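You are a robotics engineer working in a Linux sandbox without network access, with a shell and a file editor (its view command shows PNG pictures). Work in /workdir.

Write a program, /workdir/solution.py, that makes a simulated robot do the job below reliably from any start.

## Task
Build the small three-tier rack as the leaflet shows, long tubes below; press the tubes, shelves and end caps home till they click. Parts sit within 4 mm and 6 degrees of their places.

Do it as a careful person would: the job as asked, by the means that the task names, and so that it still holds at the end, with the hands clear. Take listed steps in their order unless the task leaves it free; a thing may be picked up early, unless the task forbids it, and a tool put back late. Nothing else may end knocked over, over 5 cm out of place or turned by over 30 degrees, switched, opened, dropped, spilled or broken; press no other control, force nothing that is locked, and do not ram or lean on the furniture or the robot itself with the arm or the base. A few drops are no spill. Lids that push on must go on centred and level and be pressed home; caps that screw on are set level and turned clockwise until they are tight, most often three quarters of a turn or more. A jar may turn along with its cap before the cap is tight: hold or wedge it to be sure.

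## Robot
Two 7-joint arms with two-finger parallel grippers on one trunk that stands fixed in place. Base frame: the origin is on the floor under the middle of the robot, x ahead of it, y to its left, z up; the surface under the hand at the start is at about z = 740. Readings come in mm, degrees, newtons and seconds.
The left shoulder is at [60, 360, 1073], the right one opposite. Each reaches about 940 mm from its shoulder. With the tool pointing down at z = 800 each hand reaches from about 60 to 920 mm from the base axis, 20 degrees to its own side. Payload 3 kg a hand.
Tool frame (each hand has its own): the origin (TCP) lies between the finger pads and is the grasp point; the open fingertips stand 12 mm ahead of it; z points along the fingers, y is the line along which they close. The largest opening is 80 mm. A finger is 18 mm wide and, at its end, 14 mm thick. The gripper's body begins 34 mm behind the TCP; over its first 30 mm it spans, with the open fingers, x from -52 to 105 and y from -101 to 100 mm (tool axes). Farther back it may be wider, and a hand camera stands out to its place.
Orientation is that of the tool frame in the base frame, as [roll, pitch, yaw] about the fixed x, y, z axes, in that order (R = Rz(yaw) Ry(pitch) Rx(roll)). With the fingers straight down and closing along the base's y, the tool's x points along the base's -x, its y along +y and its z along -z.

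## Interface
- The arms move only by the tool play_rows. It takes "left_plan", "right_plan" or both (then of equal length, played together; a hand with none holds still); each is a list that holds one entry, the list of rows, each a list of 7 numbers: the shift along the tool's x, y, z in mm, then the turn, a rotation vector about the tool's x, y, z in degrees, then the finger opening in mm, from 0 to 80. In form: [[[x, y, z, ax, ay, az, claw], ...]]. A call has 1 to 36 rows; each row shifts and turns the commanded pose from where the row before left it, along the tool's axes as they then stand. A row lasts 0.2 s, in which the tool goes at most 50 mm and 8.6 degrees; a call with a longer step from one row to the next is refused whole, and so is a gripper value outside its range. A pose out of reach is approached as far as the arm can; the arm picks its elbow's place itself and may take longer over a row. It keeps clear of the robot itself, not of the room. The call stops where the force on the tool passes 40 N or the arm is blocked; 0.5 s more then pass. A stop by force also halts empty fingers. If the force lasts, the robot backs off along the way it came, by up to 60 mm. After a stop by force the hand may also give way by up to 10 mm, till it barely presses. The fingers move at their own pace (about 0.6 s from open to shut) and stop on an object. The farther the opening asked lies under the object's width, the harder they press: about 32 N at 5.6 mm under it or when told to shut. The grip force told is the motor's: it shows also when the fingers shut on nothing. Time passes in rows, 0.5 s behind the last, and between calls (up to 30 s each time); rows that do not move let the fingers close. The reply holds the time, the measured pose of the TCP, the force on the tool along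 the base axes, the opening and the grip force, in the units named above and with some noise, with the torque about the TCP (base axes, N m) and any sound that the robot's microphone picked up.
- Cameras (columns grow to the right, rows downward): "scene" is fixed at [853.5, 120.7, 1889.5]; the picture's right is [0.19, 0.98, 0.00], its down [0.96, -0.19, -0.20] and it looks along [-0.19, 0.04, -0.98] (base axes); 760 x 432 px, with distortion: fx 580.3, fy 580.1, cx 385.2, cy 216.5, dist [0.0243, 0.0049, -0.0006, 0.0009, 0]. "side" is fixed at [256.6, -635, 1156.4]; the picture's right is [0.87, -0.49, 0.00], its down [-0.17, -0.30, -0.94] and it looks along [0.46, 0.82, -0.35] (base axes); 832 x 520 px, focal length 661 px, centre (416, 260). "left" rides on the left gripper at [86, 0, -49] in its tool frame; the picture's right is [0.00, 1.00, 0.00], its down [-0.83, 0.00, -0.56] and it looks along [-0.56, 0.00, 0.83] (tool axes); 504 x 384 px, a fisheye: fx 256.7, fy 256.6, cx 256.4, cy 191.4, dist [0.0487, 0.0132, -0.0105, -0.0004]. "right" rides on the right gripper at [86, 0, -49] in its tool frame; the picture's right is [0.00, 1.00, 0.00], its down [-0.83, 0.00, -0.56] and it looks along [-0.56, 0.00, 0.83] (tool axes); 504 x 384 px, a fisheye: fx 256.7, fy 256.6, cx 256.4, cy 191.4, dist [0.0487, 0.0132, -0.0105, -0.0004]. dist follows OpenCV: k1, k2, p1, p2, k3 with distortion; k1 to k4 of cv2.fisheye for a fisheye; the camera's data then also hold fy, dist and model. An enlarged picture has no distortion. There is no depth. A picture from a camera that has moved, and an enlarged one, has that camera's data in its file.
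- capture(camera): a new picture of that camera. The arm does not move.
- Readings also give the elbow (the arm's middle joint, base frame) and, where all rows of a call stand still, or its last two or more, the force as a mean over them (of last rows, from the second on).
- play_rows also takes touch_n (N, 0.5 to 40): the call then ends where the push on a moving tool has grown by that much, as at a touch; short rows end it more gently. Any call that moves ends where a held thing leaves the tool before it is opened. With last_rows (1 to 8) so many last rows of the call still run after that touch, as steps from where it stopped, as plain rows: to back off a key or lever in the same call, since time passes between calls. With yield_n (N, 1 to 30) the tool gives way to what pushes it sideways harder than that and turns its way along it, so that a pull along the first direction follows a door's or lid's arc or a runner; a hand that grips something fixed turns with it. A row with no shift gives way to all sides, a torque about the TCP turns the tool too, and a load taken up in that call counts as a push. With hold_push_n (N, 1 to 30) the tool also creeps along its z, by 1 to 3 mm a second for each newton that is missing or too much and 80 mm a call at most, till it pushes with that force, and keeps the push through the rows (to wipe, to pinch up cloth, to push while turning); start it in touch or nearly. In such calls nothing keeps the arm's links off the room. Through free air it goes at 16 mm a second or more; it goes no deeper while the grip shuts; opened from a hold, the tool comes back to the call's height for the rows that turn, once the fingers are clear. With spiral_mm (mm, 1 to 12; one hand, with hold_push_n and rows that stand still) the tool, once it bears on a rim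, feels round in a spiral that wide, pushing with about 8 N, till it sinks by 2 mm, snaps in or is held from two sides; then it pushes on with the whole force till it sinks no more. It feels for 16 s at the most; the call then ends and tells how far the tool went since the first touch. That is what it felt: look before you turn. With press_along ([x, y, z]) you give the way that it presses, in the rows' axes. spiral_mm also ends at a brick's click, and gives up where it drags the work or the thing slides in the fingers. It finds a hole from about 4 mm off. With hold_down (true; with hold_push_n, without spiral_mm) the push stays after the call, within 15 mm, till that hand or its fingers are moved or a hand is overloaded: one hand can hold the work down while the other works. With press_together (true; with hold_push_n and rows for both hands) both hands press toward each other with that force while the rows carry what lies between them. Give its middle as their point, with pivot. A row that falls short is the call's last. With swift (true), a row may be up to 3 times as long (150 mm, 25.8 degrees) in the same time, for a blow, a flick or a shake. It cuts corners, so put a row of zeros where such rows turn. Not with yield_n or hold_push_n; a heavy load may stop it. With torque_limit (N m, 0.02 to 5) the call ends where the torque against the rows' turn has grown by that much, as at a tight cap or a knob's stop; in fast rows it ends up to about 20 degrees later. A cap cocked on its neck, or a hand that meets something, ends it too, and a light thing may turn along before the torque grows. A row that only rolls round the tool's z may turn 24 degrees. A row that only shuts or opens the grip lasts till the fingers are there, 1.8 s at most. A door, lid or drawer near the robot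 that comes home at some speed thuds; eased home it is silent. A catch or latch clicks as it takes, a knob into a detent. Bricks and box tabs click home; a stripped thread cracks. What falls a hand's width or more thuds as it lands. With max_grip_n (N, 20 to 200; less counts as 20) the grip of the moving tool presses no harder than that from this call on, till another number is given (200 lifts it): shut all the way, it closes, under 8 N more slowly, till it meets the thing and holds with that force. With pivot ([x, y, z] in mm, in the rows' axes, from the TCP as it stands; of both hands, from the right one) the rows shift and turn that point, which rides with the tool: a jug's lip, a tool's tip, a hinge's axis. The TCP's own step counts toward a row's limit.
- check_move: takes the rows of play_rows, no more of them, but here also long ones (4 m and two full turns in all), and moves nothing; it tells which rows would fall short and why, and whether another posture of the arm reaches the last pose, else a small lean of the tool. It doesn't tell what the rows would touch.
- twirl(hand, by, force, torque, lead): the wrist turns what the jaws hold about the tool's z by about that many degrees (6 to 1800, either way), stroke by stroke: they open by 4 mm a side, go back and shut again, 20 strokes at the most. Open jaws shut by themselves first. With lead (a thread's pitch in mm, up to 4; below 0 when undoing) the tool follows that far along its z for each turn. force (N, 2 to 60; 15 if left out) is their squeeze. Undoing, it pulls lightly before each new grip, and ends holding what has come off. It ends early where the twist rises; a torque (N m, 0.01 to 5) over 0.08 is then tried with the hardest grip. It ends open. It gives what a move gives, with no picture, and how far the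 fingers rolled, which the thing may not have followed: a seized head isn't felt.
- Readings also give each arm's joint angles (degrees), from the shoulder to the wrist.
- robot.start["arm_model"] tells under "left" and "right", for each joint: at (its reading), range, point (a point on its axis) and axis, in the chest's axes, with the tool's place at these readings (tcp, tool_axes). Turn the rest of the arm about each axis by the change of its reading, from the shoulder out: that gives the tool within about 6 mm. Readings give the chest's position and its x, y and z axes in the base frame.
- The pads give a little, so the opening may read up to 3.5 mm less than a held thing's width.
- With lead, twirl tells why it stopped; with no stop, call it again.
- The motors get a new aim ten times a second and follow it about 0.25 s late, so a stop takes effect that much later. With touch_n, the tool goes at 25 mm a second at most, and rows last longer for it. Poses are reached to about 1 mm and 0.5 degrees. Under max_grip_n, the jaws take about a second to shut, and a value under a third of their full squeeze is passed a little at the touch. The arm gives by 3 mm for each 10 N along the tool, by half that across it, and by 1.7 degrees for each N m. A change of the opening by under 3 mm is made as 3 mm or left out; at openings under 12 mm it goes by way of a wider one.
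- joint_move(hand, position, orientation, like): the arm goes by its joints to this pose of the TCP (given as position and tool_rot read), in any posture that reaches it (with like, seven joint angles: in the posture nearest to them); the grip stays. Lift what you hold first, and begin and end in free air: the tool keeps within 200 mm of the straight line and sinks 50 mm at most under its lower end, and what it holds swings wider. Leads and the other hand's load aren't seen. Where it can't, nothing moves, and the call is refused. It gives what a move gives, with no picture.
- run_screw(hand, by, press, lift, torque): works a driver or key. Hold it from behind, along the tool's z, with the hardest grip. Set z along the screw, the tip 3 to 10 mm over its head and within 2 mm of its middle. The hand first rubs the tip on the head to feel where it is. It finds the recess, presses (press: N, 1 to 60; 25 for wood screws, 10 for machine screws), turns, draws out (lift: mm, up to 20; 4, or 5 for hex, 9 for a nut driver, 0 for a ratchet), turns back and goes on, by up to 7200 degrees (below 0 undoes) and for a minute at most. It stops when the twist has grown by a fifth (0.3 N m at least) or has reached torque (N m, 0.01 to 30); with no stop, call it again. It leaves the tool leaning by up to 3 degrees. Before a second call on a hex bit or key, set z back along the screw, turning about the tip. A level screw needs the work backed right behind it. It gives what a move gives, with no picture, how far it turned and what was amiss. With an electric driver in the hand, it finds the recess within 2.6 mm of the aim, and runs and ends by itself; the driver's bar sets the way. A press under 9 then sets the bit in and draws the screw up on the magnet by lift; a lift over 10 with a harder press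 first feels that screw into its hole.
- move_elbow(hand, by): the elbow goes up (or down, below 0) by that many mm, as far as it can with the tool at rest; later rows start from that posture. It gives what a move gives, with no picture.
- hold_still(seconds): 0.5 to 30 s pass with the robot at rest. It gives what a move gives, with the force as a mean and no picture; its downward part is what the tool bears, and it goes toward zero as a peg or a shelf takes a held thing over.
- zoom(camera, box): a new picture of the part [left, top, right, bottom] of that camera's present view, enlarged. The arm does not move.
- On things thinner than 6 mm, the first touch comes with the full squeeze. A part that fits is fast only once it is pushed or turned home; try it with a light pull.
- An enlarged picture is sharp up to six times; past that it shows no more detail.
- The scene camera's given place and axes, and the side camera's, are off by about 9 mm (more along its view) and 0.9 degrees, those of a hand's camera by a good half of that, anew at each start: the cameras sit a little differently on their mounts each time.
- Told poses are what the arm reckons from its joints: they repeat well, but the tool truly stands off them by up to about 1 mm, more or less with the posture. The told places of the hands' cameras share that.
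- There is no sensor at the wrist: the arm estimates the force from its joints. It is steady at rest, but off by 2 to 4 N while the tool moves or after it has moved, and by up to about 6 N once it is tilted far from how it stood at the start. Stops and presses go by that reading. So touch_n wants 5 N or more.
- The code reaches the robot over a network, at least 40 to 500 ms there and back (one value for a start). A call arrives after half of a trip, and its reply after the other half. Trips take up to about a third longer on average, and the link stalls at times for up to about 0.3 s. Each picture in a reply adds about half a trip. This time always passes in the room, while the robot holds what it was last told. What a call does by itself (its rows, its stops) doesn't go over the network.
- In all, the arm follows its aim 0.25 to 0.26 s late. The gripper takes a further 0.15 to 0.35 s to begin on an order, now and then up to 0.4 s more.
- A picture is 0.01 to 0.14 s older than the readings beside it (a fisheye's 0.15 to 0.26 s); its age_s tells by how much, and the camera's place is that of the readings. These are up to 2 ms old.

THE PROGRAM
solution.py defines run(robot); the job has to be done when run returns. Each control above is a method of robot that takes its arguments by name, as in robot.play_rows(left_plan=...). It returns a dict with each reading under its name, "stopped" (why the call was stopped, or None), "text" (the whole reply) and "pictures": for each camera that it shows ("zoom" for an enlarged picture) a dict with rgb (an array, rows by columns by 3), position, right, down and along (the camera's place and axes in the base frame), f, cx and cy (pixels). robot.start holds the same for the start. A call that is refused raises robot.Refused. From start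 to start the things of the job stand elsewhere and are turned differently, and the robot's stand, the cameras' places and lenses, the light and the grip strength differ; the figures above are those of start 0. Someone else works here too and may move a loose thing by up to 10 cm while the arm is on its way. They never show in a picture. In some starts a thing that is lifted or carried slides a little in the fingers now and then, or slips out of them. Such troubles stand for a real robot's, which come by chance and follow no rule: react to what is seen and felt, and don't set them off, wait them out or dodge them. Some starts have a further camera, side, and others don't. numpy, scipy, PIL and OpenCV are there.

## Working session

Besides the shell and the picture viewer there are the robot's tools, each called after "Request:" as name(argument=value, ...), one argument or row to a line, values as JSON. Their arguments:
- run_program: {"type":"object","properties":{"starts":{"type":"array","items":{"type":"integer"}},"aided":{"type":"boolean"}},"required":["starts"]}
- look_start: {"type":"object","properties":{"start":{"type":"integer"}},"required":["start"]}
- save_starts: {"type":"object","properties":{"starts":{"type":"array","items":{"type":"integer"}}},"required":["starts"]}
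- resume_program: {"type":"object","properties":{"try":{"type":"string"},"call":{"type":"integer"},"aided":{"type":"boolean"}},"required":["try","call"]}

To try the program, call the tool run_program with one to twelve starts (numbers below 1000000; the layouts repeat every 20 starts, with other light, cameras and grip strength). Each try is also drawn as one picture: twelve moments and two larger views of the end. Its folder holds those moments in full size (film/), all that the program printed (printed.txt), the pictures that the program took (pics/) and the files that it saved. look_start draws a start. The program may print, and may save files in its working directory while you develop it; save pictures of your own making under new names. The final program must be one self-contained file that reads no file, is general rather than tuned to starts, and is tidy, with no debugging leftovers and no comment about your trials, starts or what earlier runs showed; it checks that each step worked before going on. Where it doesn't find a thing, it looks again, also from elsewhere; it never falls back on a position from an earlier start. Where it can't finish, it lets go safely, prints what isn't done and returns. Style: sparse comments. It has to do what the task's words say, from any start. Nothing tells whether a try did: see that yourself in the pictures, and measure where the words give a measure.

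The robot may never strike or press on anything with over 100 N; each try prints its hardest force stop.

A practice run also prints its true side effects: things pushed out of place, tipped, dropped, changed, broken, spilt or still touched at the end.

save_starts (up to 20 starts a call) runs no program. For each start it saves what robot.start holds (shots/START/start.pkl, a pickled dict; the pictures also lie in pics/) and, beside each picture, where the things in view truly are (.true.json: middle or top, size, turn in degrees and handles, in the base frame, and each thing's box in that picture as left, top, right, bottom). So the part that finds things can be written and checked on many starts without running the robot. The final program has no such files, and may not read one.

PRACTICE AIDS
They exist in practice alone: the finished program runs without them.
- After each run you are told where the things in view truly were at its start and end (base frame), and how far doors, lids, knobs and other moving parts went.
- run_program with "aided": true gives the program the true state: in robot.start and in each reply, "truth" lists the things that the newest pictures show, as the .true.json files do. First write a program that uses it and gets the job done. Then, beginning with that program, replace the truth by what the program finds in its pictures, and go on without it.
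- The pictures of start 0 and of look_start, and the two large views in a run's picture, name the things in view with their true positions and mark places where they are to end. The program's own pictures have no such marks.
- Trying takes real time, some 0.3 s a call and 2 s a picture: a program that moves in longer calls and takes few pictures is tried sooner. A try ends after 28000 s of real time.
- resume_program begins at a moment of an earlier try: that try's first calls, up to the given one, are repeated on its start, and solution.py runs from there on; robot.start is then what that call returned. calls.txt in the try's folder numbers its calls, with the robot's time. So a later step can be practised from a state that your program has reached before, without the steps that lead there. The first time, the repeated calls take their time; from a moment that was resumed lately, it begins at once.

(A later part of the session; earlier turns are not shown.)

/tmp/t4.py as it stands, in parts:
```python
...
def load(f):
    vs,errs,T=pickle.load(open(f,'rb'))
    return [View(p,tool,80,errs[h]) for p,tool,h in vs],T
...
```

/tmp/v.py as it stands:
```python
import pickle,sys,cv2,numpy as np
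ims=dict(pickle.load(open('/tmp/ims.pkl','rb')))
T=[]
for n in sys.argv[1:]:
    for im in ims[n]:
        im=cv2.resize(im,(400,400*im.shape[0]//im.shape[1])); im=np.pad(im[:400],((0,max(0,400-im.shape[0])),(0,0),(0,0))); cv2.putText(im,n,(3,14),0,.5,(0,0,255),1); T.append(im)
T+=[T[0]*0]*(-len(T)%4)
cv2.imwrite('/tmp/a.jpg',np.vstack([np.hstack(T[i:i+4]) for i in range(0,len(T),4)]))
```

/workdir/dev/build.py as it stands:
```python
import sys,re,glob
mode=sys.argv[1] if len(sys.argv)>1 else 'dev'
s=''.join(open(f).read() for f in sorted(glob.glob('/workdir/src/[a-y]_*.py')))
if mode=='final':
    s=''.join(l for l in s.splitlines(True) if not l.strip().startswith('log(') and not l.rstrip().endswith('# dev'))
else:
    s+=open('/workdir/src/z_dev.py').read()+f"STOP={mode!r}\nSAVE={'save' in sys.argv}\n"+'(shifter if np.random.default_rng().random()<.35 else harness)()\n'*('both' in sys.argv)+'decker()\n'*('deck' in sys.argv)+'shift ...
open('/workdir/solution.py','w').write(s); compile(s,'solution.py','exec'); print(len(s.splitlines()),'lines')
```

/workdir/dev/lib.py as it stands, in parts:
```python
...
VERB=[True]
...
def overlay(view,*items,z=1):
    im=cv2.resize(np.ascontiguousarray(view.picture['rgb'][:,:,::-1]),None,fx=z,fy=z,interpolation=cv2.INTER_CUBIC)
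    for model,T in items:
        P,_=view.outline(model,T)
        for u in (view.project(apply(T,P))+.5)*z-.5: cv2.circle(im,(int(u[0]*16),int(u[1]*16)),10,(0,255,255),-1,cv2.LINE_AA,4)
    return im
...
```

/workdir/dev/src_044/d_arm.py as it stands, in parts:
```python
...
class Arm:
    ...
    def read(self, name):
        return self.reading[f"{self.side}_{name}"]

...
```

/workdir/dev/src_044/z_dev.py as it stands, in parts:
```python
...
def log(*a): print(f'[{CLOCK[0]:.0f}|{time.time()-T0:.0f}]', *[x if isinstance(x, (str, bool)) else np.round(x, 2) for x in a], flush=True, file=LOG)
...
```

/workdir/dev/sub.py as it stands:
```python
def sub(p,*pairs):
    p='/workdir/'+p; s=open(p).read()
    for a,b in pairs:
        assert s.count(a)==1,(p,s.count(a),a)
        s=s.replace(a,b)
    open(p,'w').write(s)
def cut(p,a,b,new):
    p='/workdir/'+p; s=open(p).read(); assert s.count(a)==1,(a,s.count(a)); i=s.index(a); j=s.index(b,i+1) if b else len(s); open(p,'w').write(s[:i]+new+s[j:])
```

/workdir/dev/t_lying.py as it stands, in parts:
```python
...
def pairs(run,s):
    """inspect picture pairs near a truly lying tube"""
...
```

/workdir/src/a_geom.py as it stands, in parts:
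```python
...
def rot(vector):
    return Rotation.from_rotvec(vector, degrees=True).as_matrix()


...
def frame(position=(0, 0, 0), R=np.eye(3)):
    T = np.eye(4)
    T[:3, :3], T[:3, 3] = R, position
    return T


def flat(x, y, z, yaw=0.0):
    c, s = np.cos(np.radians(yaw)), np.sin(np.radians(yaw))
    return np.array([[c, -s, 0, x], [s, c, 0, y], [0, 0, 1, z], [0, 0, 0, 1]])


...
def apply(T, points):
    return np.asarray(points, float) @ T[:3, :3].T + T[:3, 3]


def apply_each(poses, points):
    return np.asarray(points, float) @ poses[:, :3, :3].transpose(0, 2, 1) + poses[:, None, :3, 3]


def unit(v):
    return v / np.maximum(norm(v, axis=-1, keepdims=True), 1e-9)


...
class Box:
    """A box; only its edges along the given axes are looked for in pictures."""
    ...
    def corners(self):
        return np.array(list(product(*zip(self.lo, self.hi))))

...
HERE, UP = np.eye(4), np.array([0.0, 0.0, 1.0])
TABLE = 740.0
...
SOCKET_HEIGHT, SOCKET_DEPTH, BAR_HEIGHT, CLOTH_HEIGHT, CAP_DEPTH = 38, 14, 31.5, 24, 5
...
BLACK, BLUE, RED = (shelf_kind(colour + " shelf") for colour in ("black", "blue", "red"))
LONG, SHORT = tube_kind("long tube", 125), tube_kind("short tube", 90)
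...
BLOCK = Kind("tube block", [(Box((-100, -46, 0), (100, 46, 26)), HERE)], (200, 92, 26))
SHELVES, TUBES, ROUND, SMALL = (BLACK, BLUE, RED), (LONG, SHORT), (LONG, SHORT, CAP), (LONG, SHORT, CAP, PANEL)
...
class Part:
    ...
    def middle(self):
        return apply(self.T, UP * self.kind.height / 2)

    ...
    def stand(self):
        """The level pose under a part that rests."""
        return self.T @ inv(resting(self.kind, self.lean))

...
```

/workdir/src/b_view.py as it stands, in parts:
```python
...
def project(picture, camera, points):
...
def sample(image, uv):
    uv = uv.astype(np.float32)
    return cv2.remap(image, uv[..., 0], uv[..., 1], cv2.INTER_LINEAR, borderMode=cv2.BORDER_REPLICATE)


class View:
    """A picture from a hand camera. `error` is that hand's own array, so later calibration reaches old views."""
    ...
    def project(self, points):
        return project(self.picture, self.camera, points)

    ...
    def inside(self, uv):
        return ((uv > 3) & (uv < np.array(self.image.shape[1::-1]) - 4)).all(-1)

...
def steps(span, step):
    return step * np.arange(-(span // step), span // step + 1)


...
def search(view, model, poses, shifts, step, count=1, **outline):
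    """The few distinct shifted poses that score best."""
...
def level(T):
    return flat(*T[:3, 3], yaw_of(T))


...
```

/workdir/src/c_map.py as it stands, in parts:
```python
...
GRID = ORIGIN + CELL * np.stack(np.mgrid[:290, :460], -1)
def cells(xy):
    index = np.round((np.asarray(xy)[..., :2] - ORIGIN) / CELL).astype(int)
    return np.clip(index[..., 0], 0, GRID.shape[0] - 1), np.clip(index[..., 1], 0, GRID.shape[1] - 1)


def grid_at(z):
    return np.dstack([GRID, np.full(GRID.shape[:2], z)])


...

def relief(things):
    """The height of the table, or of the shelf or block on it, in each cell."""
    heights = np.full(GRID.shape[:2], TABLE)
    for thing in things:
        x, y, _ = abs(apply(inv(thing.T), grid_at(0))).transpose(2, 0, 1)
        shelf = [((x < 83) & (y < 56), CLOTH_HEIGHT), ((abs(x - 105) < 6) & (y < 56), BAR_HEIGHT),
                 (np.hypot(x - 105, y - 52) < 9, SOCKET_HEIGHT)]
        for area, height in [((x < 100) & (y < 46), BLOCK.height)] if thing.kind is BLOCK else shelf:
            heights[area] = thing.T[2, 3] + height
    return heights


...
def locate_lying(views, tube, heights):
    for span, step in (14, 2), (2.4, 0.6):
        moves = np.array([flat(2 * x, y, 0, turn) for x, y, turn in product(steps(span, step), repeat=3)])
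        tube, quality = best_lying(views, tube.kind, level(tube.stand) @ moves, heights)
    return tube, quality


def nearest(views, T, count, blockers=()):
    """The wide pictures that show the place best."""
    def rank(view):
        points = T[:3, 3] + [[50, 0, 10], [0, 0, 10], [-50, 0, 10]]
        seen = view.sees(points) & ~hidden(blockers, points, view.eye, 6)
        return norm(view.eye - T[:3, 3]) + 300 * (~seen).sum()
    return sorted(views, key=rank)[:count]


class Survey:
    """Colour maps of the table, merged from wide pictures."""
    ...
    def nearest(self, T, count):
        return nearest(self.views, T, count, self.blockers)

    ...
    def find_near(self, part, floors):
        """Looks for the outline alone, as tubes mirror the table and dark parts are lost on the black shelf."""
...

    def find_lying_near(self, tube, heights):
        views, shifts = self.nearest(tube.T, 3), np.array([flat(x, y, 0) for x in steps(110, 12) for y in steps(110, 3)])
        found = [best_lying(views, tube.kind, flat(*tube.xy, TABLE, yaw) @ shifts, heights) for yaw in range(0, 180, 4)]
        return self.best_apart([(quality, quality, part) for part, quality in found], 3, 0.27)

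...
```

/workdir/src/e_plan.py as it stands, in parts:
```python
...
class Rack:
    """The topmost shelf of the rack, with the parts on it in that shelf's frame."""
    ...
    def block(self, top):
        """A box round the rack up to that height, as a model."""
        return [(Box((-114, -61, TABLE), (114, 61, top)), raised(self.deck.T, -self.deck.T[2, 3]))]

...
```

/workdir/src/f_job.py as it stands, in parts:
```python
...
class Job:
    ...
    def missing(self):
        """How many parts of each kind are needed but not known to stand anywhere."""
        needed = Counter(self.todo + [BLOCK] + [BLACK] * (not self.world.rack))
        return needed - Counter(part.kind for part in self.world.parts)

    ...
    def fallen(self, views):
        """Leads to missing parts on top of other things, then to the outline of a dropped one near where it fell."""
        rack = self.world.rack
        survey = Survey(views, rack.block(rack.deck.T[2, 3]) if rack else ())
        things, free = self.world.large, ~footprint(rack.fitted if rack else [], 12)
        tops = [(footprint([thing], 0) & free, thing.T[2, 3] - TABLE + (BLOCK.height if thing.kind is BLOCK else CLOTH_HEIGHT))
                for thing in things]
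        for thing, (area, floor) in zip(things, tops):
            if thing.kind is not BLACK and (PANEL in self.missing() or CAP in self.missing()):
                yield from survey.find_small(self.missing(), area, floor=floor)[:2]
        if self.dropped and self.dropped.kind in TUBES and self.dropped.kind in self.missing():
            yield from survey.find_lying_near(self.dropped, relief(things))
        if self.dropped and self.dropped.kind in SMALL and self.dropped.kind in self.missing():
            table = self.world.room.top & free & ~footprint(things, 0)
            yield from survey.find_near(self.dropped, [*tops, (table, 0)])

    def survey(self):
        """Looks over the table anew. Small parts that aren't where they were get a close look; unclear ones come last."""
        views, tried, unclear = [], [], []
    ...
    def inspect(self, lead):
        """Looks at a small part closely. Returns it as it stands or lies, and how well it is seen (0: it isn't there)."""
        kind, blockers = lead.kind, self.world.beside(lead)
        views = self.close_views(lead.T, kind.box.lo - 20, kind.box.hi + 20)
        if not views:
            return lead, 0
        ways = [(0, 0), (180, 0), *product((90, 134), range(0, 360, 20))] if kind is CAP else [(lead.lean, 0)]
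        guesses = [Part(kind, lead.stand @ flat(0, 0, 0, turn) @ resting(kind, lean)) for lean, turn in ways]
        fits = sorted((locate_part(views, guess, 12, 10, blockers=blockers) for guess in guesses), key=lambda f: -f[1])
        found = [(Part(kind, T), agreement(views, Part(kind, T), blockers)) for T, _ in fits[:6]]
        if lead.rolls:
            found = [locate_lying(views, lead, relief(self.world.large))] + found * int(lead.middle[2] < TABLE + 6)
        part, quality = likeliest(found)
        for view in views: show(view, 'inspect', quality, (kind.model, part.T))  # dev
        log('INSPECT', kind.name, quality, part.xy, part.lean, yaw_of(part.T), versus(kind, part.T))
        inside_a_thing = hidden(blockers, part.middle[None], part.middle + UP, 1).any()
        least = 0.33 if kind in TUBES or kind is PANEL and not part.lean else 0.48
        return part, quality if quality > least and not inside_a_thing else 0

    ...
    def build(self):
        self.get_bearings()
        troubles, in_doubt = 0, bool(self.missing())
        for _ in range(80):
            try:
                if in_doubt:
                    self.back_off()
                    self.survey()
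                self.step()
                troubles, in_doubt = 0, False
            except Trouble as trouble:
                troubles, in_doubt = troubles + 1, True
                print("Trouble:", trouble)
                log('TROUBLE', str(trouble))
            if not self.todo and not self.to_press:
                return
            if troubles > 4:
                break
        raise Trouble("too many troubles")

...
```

```bash
cd /workdir; cat > /tmp/e.py <<'E'
exec(open('dev/sub.py').read())
cut('src/c_map.py','def relief(things):','def nearest(views, T, count, blockers=()):','''class Terrain:
    """The table with the shelves and the block on it, as ground for a tube to lie on."""

    def __init__(self, things):
        self.heights, self.bars = np.full(GRID.shape[:2], TABLE), []
        for thing in things:
            x, y, _ = abs(apply(inv(thing.T), grid_at(0))).transpose(2, 0, 1)
            areas = [((x < 100) & (y < 46), BLOCK.height)]
            if thing.kind in SHELVES:
                areas = [((x < 83) & (y < 56), CLOTH_HEIGHT), ((abs(x - 105) < 6) & (y < 56), BAR_HEIGHT),
                         (np.hypot(x - 105, y - 52) < 9, SOCKET_HEIGHT)]
                self.bars += [apply(thing.T, Box((99 * s, -61, 7), (111 * s, 61, 35)).corners()) for s in (-1, 1)]
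            for area, height in areas:
                self.heights[area] = thing.T[2, 3] + height

    def lay(self, kind, stands):
        """How a tube rests along the x axis of each level pose: with its middle as low as can be."""
        along, tilts = np.linspace(-0.5, 0.5, 31) * kind.height, np.arange(-30, 31)
        under = np.float32(self.heights[cells(apply_each(stands, along[:, None] * [1, 0, 0]))])
        middles = (under[:, None] - np.float32(np.tan(np.radians(tilts))[:, None] * along)).max(2) + 0.01 * abs(tilts)
        leaning = np.array([frame(R=rot([0, 90 - tilt, 0])) @ flat(0, 0, -kind.height / 2) for tilt in tilts])
        poses = stands @ leaning[middles.argmin(1)]
        poses[:, 2, 3] += middles.min(1) + kind.size[0] / 2 - stands[:, 2, 3]
        return poses

    def best_lying(self, views, kind, stands):
        """A tube's edges mirror what lies round it, but its back shows as a stripe that is paler or of another hue."""
        poses, beyond, scores = self.lay(kind, stands), np.array([3, 6, 9]), 0
        points = apply_each(poses, np.r_[-beyond, kind.height + beyond, np.linspace(2, kind.height - 2, 24)][:, None] * UP)
        for view in views:
            image, aside = np.log(view.image + 15), unit(np.cross(poses[:, None, :3, 2], points - view.eye))
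            for bar in self.bars:
                if view.inside(view.project(bar)).any():
                    cv2.fillConvexPoly(image, cv2.convexHull(np.int32(view.project(bar))), [np.nan] * 3)
            across = np.array([sample(image, view.project(points + k * aside)) for k in (-7.5, 7.5, -3, -1, 1, 3)])
            sides, back = across[:2], across[2:].mean(0)
            contrast = np.maximum(back.min(2) - sides.min(3).max(0), 0) + HUE * (back - sides).std(3).min(0)
            shown = np.nan_to_num(contrast / (contrast + SOFT)) * view.inside(view.project(points))
            scores += (shown[:, 6:].mean(1) - 0.5 * shown[:, :6].mean(1)) / len(views)
        return Part(kind, poses[scores.argmax()]), scores.max()

    def locate(self, views, tube):
        for span, step in (14, 2), (2.4, 0.6):
            moves = np.array([flat(2 * x, y, 0, turn) for x, y, turn in product(steps(span, step), repeat=3)])
            tube, quality = self.best_lying(views, tube.kind, level(tube.stand) @ moves)
        return tube, quality


''')
sub('src/c_map.py',('def find_lying_near(self, tube, heights):','def find_lying_near(self, tube, terrain):'),
('[best_lying(views, tube.kind, flat(*tube.xy, TABLE, yaw) @ shifts, heights) for yaw','[terrain.best_lying(views, tube.kind, flat(*tube.xy, TABLE, yaw) @ shifts) for yaw'))
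sub('src/f_job.py',('locate_lying(views, lead, relief(self.world.large))','Terrain(self.world.large).locate(views, lead)'),
('''        if self.dropped and self.dropped.kind in TUBES and self.dropped.kind in self.missing():
            yield from survey.find_lying_near(self.dropped, relief(things))
''',''),
('''            yield from survey.find_near(self.dropped, [*tops, (table, 0)])
''','''            yield from survey.find_near(self.dropped, [*tops, (table, 0)])
            if self.dropped.kind in TUBES and self.dropped.kind in self.missing():
                yield from survey.find_lying_near(self.dropped, Terrain(things))
'''))
E
python3 /tmp/e.py; grep -c 'def nearest' src/c_map.py
cat > /tmp/t9.py <<'E'
__name__='x'
exec(open('/workdir/dev/t_lying.py').read())
D=[]
for run,ss in (('044',(154,156,157,158,159)),('045',(154,155,156,157,158,159)),('035',[113]),('036',(118,119))):
  for s in ss:
    top,parts,_=pickle.load(open(f'/workdir/runs/{run}_start{s}/world.pkl','rb'))
    things=[Part(k,P) for n,P in parts for k in (BLOCK,RED,BLUE) if k.name==n]; seen=[]
    for n,vs,part,tr,q,rack in pairs(run,s):
        if sum(norm(part.xy-p)<10 for p in seen)>=2: continue
        seen.append(part.xy)
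        m=re.search(r'\[(.*?)\] (\S+)',rack.split('] rack')[1]); deck=Part(BLACK,flat(*np.array(m[1].split(),float),float(m[2])))
        real=bool(tr and norm(tr['centre']-part.middle)<24)
        D.append((run+'/'+n,vs,part,tr,real,Terrain(things+[deck])))
for HUE,SOFT in ((0,.25),(2,.25),(4,.25),(4,.35),(7,.4)):
    R,P=[],[]
    for n,vs,part,tr,real,ter in D:
        p,q=ter.locate(vs,part)
        if real: e=(tr['centre']-p.middle)@p.stand[:3,:3]; R.append((round(q,2),n,e))
        else: P.append((round(q,2),n))
    R.sort(key=lambda r:r[0]); P.sort(reverse=True)
    print(HUE,SOFT,'real',[r[:2] for r in R[:6]],np.median([r[0] for r in R]),'err',np.abs([r[2] for r in R]).mean(0),np.abs([r[2] for r in R]).max(0),'\n    phantom',P[:6])
E
OMP_NUM_THREADS=1 python3 /tmp/t9.py
```

```text
2
0 0.25 real [(np.float32(0.37), '035/113/o104'), (np.float32(0.37), '035/113/o233'), (np.float32(0.38), '035/113/o227'), (np.float32(0.4), '035/113/o183'), (np.float32(0.43), '045/158/o100'), (np.float32(0.43), '045/158/o214')] 0.57 err [3.61 0.82 0.13] [18.41  1.94  0.82] 
    phantom [(np.float32(0.39), '045/158/o172'), (np.float32(0.38), '044/156/o193'), (np.float32(0.37), '044/158/o029'), (np.float32(0.36), '045/156/o065'), (np.float32(0.34), '044/159/o068'), (np.float32(0.33), '044/159/o037')]
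2 0.25 real [(np.float32(0.45), '035/113/o104'), (np.float32(0.46), '035/113/o183'), (np.float32(0.47), '044/159/o110'), (np.float32(0.49), '044/159/o039'), (np.float32(0.49), '045/158/o214'), (np.float32(0.49), '035/113/o227')] 0.58 err [3.42 0.88 0.13] [18.41  1.79  0.82] 
    phantom [(np.float32(0.42), '045/158/o172'), (np.float32(0.4), '044/159/o068'), (np.float32(0.4), '044/158/o029'), (np.float32(0.39), '044/159/o037'), (np.float32(0.39), '044/157/o158'), (np.float32(0.38), '044/157/o150')]
4 0.25 real [(np.float32(0.48), '044/159/o110'), (np.float32(0.5), '044/159/o039'), (np.float32(0.5), '035/113/o104'), (np.float32(0.51), '035/113/o183'), (np.float32(0.54), '045/158/o100'), (np.float32(0.54), '045/158/o214')] 0.615 err [3.35 0.83 0.14] [15.03  1.79  0.82] 
    phantom [(np.float32(0.5), '044/157/o150'), (np.float32(0.49), '045/159/o105'), (np.float32(0.49), '044/157/o158'), (np.float32(0.48), '045/159/o095'), (np.float32(0.46), '045/159/o085'), (np.float32(0.46), '045/158/o172')]
4 0.35 real [(np.float32(0.43), '044/159/o110'), (np.float32(0.44), '035/113/o104'), (np.float32(0.45), '044/159/o039'), (np.float32(0.45), '035/113/o183'), (np.float32(0.46), '045/158/o214'), (np.float32(0.47), '045/158/o100')] 0.55 err [3.32 0.85 0.13] [15.03  1.79  0.82] 
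    phantom [(np.float32(0.44), '044/157/o158'), (np.float32(0.44), '044/157/o150'), (np.float32(0.42), '045/159/o105'), (np.float32(0.42), '045/159/o095'), (np.float32(0.4), '045/159/o085'), (np.float32(0.4), '045/154/o034')]
7 0.4 real [(np.float32(0.43), '044/159/o110'), (np.float32(0.44), '044/159/o039'), (np.float32(0.47), '035/113/o104'), (np.float32(0.47), '035/113/o183'), (np.float32(0.49), '045/158/o100'), (np.float32(0.49), '045/158/o214')] 0.555 err [3.23 0.87 0.14] [15.03  1.79  0.82] 
    phantom [(np.float32(0.51), '044/157/o150'), (np.float32(0.5), '045/159/o105'), (np.float32(0.5), '044/157/o158'), (np.float32(0.49), '045/159/o095'), (np.float32(0.48), '045/154/o034'), (np.float32(0.48), '044/159/o096')]
```

```bash
cd /workdir; sed -i 's/HUE \* (back/2 * (back/; s/contrast + SOFT/contrast + 0.25/' src/c_map.py; cat > /tmp/t10.py <<'E'
src=open('/tmp/t9.py').read(); exec(src[:src.index('for HUE')])
ims=[]
for n,vs,part,tr,real,ter in D:
    if real:
        p,q=ter.locate(vs,part); print(n,round(q,2),p.lean,(tr['centre']-p.middle)@p.stand[:3,:3],tr['tilt']); ims.append((n,[overlay(v,(p.kind.model,p.T)) for v in vs]))
pickle.dump(ims,open('/tmp/ims.pkl','wb'))
E
OMP_NUM_THREADS=1 python3 /tmp/t10.py
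```

```text
044/154/o094 0.75 90 [-2.14  0.66  0.03] 90
044/154/o121 0.75 90 [-2.77  0.77  0.05] 90
044/156/o023 0.57 94 [-2.2   1.12  0.35] 86
044/156/o027 0.61 94 [-1.3   0.66  0.3 ] 86
044/156/o161 0.64 97 [-4.96  1.27 -0.82] 97
044/156/o174 0.64 97 [-2.92  1.39 -0.82] 97
044/156/o197 0.65 97 [-5.24  0.9  -0.82] 97
044/157/o060 0.73 90 [0.34 1.34 0.  ] 90
044/157/o085 0.73 90 [0.42 1.26 0.02] 90
044/157/o146 0.57 90 [0.99 0.42 0.  ] 90
044/158/o027 0.59 90 [-0.36 -1.46 -0.07] 90
044/159/o039 0.49 84 [1.7  0.83 0.28] 83
044/159/o110 0.47 84 [-0.46  1.03 -0.14] 83
045/155/o067 0.61 90 [-12.8   -1.21  -0.01] 90
045/155/o082 0.65 90 [-14.62   0.59   0.01] 90
045/155/o094 0.58 90 [-15.03  -0.65   0.03] 90
045/155/o118 0.58 90 [-18.41  -0.18   0.03] 90
045/157/o035 0.58 90 [ 0.54 -0.55  0.01] 90
045/157/o060 0.57 90 [1.39 0.65 0.  ] 90
045/158/o075 0.51 90 [-1.   -1.29  0.  ] 90
045/158/o100 0.5 90 [-0.37 -1.53  0.  ] 90
045/158/o214 0.49 90 [-1.14 -1.34  0.  ] 90
035/113/o104 0.45 90 [0.23 0.36 0.  ] 90
035/113/o183 0.46 90 [-0.03 -0.4   0.  ] 90
035/113/o227 0.49 90 [-2.04 -1.44  0.  ] 90
035/113/o233 0.49 90 [-1.57 -1.79  0.  ] 90
036/118/o038 0.64 90 [-0.63  0.23  0.  ] 90
036/118/o044 0.64 90 [-0.82  0.33  0.  ] 90
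036/119/o036 0.57 90 [-3.18  0.63  0.  ] 90
036/119/o055 0.58 90 [-3.05 -0.19  0.  ] 90
```

```bash
cd /workdir; python3 /tmp/v.py 045/155/o067 045/155/o118 044/156/o161 045/158/o075; grep -E 'DROP|TROUBLE|PICK|INSPECT.*tube 0.[4-9]|met some' runs/045_start155/log.txt | sed -n '/DROP/,$p' | cut -c1-130 | head -24;  grep -E 'DROP|TROUBLE|PICK|INSPECT.*tube 0.[4-9]|met some' runs/045_start154/log.txt | sed -n '/DROP short/,$p' | cut -c1-130 | head -12
```

```text
[400|400] DROP long tube deck [472.    20.32 764.  ]
[405|403] TROUBLE the long tube left the fingers
[504|489] INSPECT long tube 0.54 [406.63 -30.45] 90 134.6 T[65.4 50.5 82. ] tilt 0/90.0 dyaw -66
[504|490] PICK long tube right [ 692.18 -188.86] 0.61 29.02 0.0  
[537|515] PICK long tube right [ 674.99 -233.67] 2.19 29.02 0.0  
[570|540] PICK long tube right [ 657.81 -278.49] 0.0 9.02 0.0  
[602|566] TROUBLE no long tube that can be placed
[722|662] INSPECT long tube 0.55 [404.51 -30.3 ] 90 134.6 T[ 28.5 -42.7  82. ] tilt 0/90.0 dyaw -41
[722|674] PICK rack left [471.83  36.45] 0.44 -45.87 0.0  ASIDE
[834|778] INSPECT long tube 0.49 [744.44 584.6 ] 90 178.98 -
[916|838] INSPECT long tube 0.67 [507.36   5.43] 90 94.0 T[  0.6 -10.4   0. ] tilt 90/90.0 dyaw 89
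[916|867] PICK rack right [488.65  54.25] 0.2 44.49 0.0  ASIDE
[1117|1017] INSPECT long tube 0.58 [381.3    8.95] 90 46.0 T[-10.3 -10.9   0. ] tilt 90/90.0 dyaw -86
[1117|1017] TROUBLE no long tube that can be placed
[1250|1126] INSPECT long tube 0.61 [370.18  -2.56] 90 48.6 T[0.8 0.6 0. ] tilt 90/90.0 dyaw -89
[1250|1126] TROUBLE no long tube that can be placed
[1370|1221] INSPECT long tube 0.62 [375.64   1.75] 90 51.8 T[-4.6 -3.7  0. ] tilt 90/90.0 dyaw 88
[1370|1222] PICK long tube right [375.64   1.75] 7.26 51.8 15.0  
[1379|1226] met something 0 12.88
[1382|1228] met something 1.5 12.58
[1385|1230] met something -1.5 12.78
[1385|1230] TROUBLE the fingers met something over the long tube
[1507|1331] INSPECT long tube 0.62 [380.9    9.34] 90 50.4 T[ -8.9 -10.3   0. ] tilt 90/90.0 dyaw 90
[1507|1332] TROUBLE no long tube that can be placed
[760|740] DROP short tube deck [523.4  -19.37 899.  ]
[766|744] TROUBLE the short tube left the fingers
[894|877] INSPECT short tube 0.54 [480.53 630.62] 90 -10.3 -
[894|878] PICK short tube right [698.42 -50.34] 0.31 47.2 0.0  
[924|905] PICK short tube right [703.11  45.55] 0.6 37.2 0.0  
[951|932] PICK short tube right [696.08 -98.28] 1.34 27.2 8.0  
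[978|966] TROUBLE no short tube that can be placed
[1033|1014] INSPECT short tube 0.55 [474.81 627.34] 90 -3.85 -
[1033|1015] PICK rack right [509.44  -1.04] 0.11 -0.2 0.0  ASIDE
[1115|1100] INSPECT short tube 0.54 [473.67 627.51] 90 -3.8 -
[1115|1100] PICK rack right [507.85 -34.93] 0.09 0.45 0.0  ASIDE
[1196|1191] INSPECT short tube 0.54 [475.24 627.59] 90 -3.65 -
```

View /tmp/a.jpg

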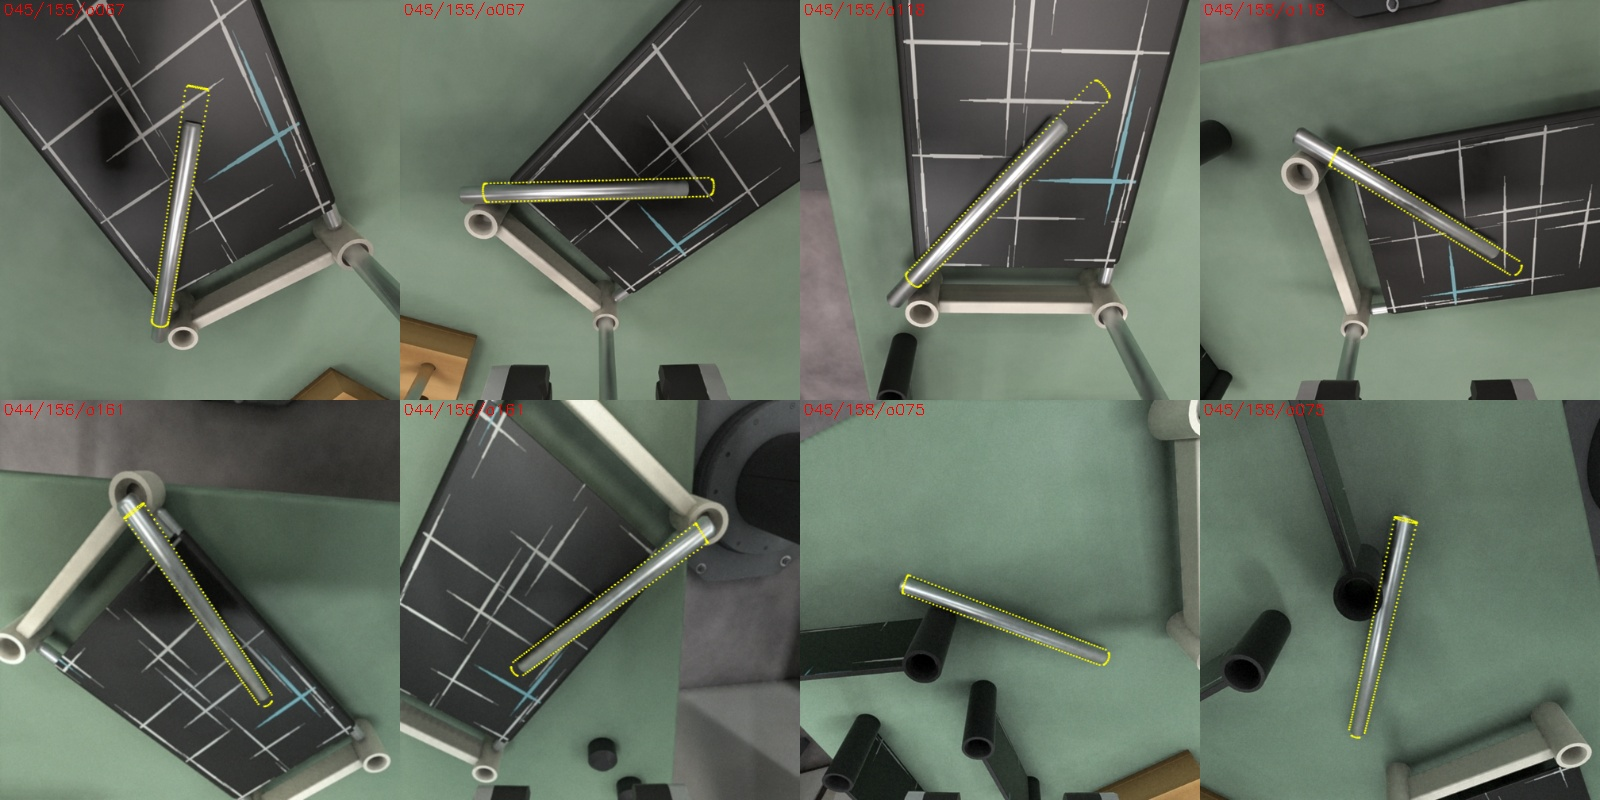

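```bash
cd /workdir; sed -i 's/np.nan_to_num(contrast \/ (contrast + 0.25))/np.nan_to_num(contrast \/ (contrast + 0.25), nan=NEUTRAL)/' src/c_map.py; sed -i 's/^for HUE,SOFT in .*/for NEUTRAL in (0,.2,.3,.4):/; s/print(HUE,SOFT/print(NEUTRAL/; s/round(q,2)/round(float(q),2)/g' /tmp/t9.py; OMP_NUM_THREADS=1 python3 /tmp/t9.py
```

```text
0 real [(0.45, '035/113/o104'), (0.46, '035/113/o183'), (0.47, '044/159/o110'), (0.49, '044/159/o039'), (0.49, '045/158/o214'), (0.49, '035/113/o227')] 0.58 err [3.42 0.88 0.13] [18.41  1.79  0.82] 
    phantom [(0.42, '045/158/o172'), (0.4, '044/159/o068'), (0.4, '044/158/o029'), (0.39, '044/159/o037'), (0.39, '044/157/o158'), (0.38, '044/157/o150')]
0.2 real [(0.45, '035/113/o104'), (0.46, '035/113/o183'), (0.49, '045/158/o214'), (0.49, '035/113/o227'), (0.49, '035/113/o233'), (0.5, '045/158/o100')] 0.58 err [1.78 0.9  0.13] [10.6   1.79  0.82] 
    phantom [(0.42, '044/156/o193'), (0.39, '044/157/o158'), (0.38, '045/158/o172'), (0.38, '044/157/o150'), (0.36, '044/159/o068'), (0.36, '044/158/o029')]
0.3 real [(0.45, '035/113/o104'), (0.46, '035/113/o183'), (0.49, '045/158/o214'), (0.49, '035/113/o227'), (0.49, '035/113/o233'), (0.5, '045/158/o100')] 0.58 err [1.61 0.91 0.13] [6.99 1.9  0.82] 
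    phantom [(0.44, '044/156/o193'), (0.39, '044/157/o158'), (0.38, '044/157/o150'), (0.37, '044/159/o037'), (0.36, '044/159/o068'), (0.35, '045/159/o105')]
0.4 real [(0.45, '035/113/o104'), (0.46, '035/113/o183'), (0.49, '045/158/o214'), (0.49, '035/113/o227'), (0.49, '035/113/o233'), (0.5, '045/158/o100')] 0.58 err [1.6  0.88 0.13] [6.99 2.15 0.82] 
    phantom [(0.46, '044/156/o193'), (0.4, '044/159/o122'), (0.4, '044/157/o158'), (0.4, '044/157/o150'), (0.39, '045/158/o178'), (0.39, '045/158/o116')]
```

```bash
cd /workdir; sed -i 's/nan=NEUTRAL/nan=0.3/' src/c_map.py; sed -i 's/^        for _ in range(80):/        for _ in range(80):/' src/f_job.py; cat > /tmp/t5.py <<'E'
__name__='x'
exec(open('/workdir/dev/t_lying.py').read()); VERB[0]=False
def load(f):
    vs,errs,T=pickle.load(open(f,'rb'))
    return [View(p,tool,80,errs[h]) for p,tool,h in vs],T
CASES=[('044',156,'019',LONG,(488,.2,740,45.2),(458,-56)),('044',156,'170',LONG,(458.5,-21.7,740,46.2),(399,-26)),('044',158,'023',LONG,(561,.6,740,90.6),(536,-12)),('044',159,'029',LONG,(542.5,2.3,740,-89.3),(524,97)),
 ('044',154,'086',SHORT,(509.5,-1.8,875,89.5),(695,-14)),('044',157,'025',LONG,(542.8,56,740,-150),(733,-227)),('044',157,'144',SHORT,(544,35.6,875,14.6),(496,-240)),
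 ('045',158,sorted(glob.glob('/workdir/runs/045_start158/survey*'))[3][-7:-4],LONG,(544,0,740,90),(516,-127))]
rng=np.random.default_rng(1)
for run,s,f,kind,d,xy in CASES:
    V,_=load(f'/workdir/runs/{run}_start{s}/survey{f}.pkl')
    top,parts,_=pickle.load(open(f'/workdir/runs/{run}_start{s}/world.pkl','rb'))
    deck=Part(BLACK,flat(*d)); rack=Rack(deck)
    things=[Part(k,P) for n,P in parts for k in (BLOCK,RED,BLUE) if k.name==n]+[deck]
    S=Survey(V,rack.block(d[2])); H=Terrain(things); t=time.time()
    c=np.array(xy)+rng.uniform(-60,60,2)
    L=S.find_lying_near(Part(kind,flat(*c,740)),H); t=time.time()-t
    print(s,f,[f"{'*' if norm(p.xy-xy)<14 else ''}{H.locate(S.nearest(p.T,3),p)[1]:.2f} {p.middle.round()} {p.lean}" for p in L],round(t,1))
E
OMP_NUM_THREADS=1 python3 /tmp/t5.py
```

```text
156 019 ['*0.51 [457. -59. 774.] 94'] 6.7
156 170 ['*0.49 [397. -28. 777.] 97', '0.28 [388. -92. 778.] 83'] 4.7
158 023 ['*0.53 [534. -15. 769.] 90', '0.29 [ 563. -114.  767.] 71', '0.29 [ 556. -107.  778.] 84'] 5.4
159 029 ['*0.48 [523.  96. 776.] 84', '0.29 [539. 116. 766.] 72', '*0.29 [537. 101. 770.] 69'] 6.5
154 086 ['*0.60 [694. -16. 771.] 90', '0.32 [770.  28. 771.] 90', '0.31 [760. -89. 771.] 90'] 6.3
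157 025 ['*0.53 [ 731. -223.  771.] 90'] 6.2
157 144 ['*0.46 [ 494. -236.  745.] 90'] 6.3
158 025 ['*0.32 [ 513. -127.  769.] 70', '0.29 [ 539. -111.  772.] 68', '0.28 [543. -97. 768.] 110'] 5.4
```

```bash
cd /workdir; python3 dev/build.py dev save deck
```

```text
2239 lines
```

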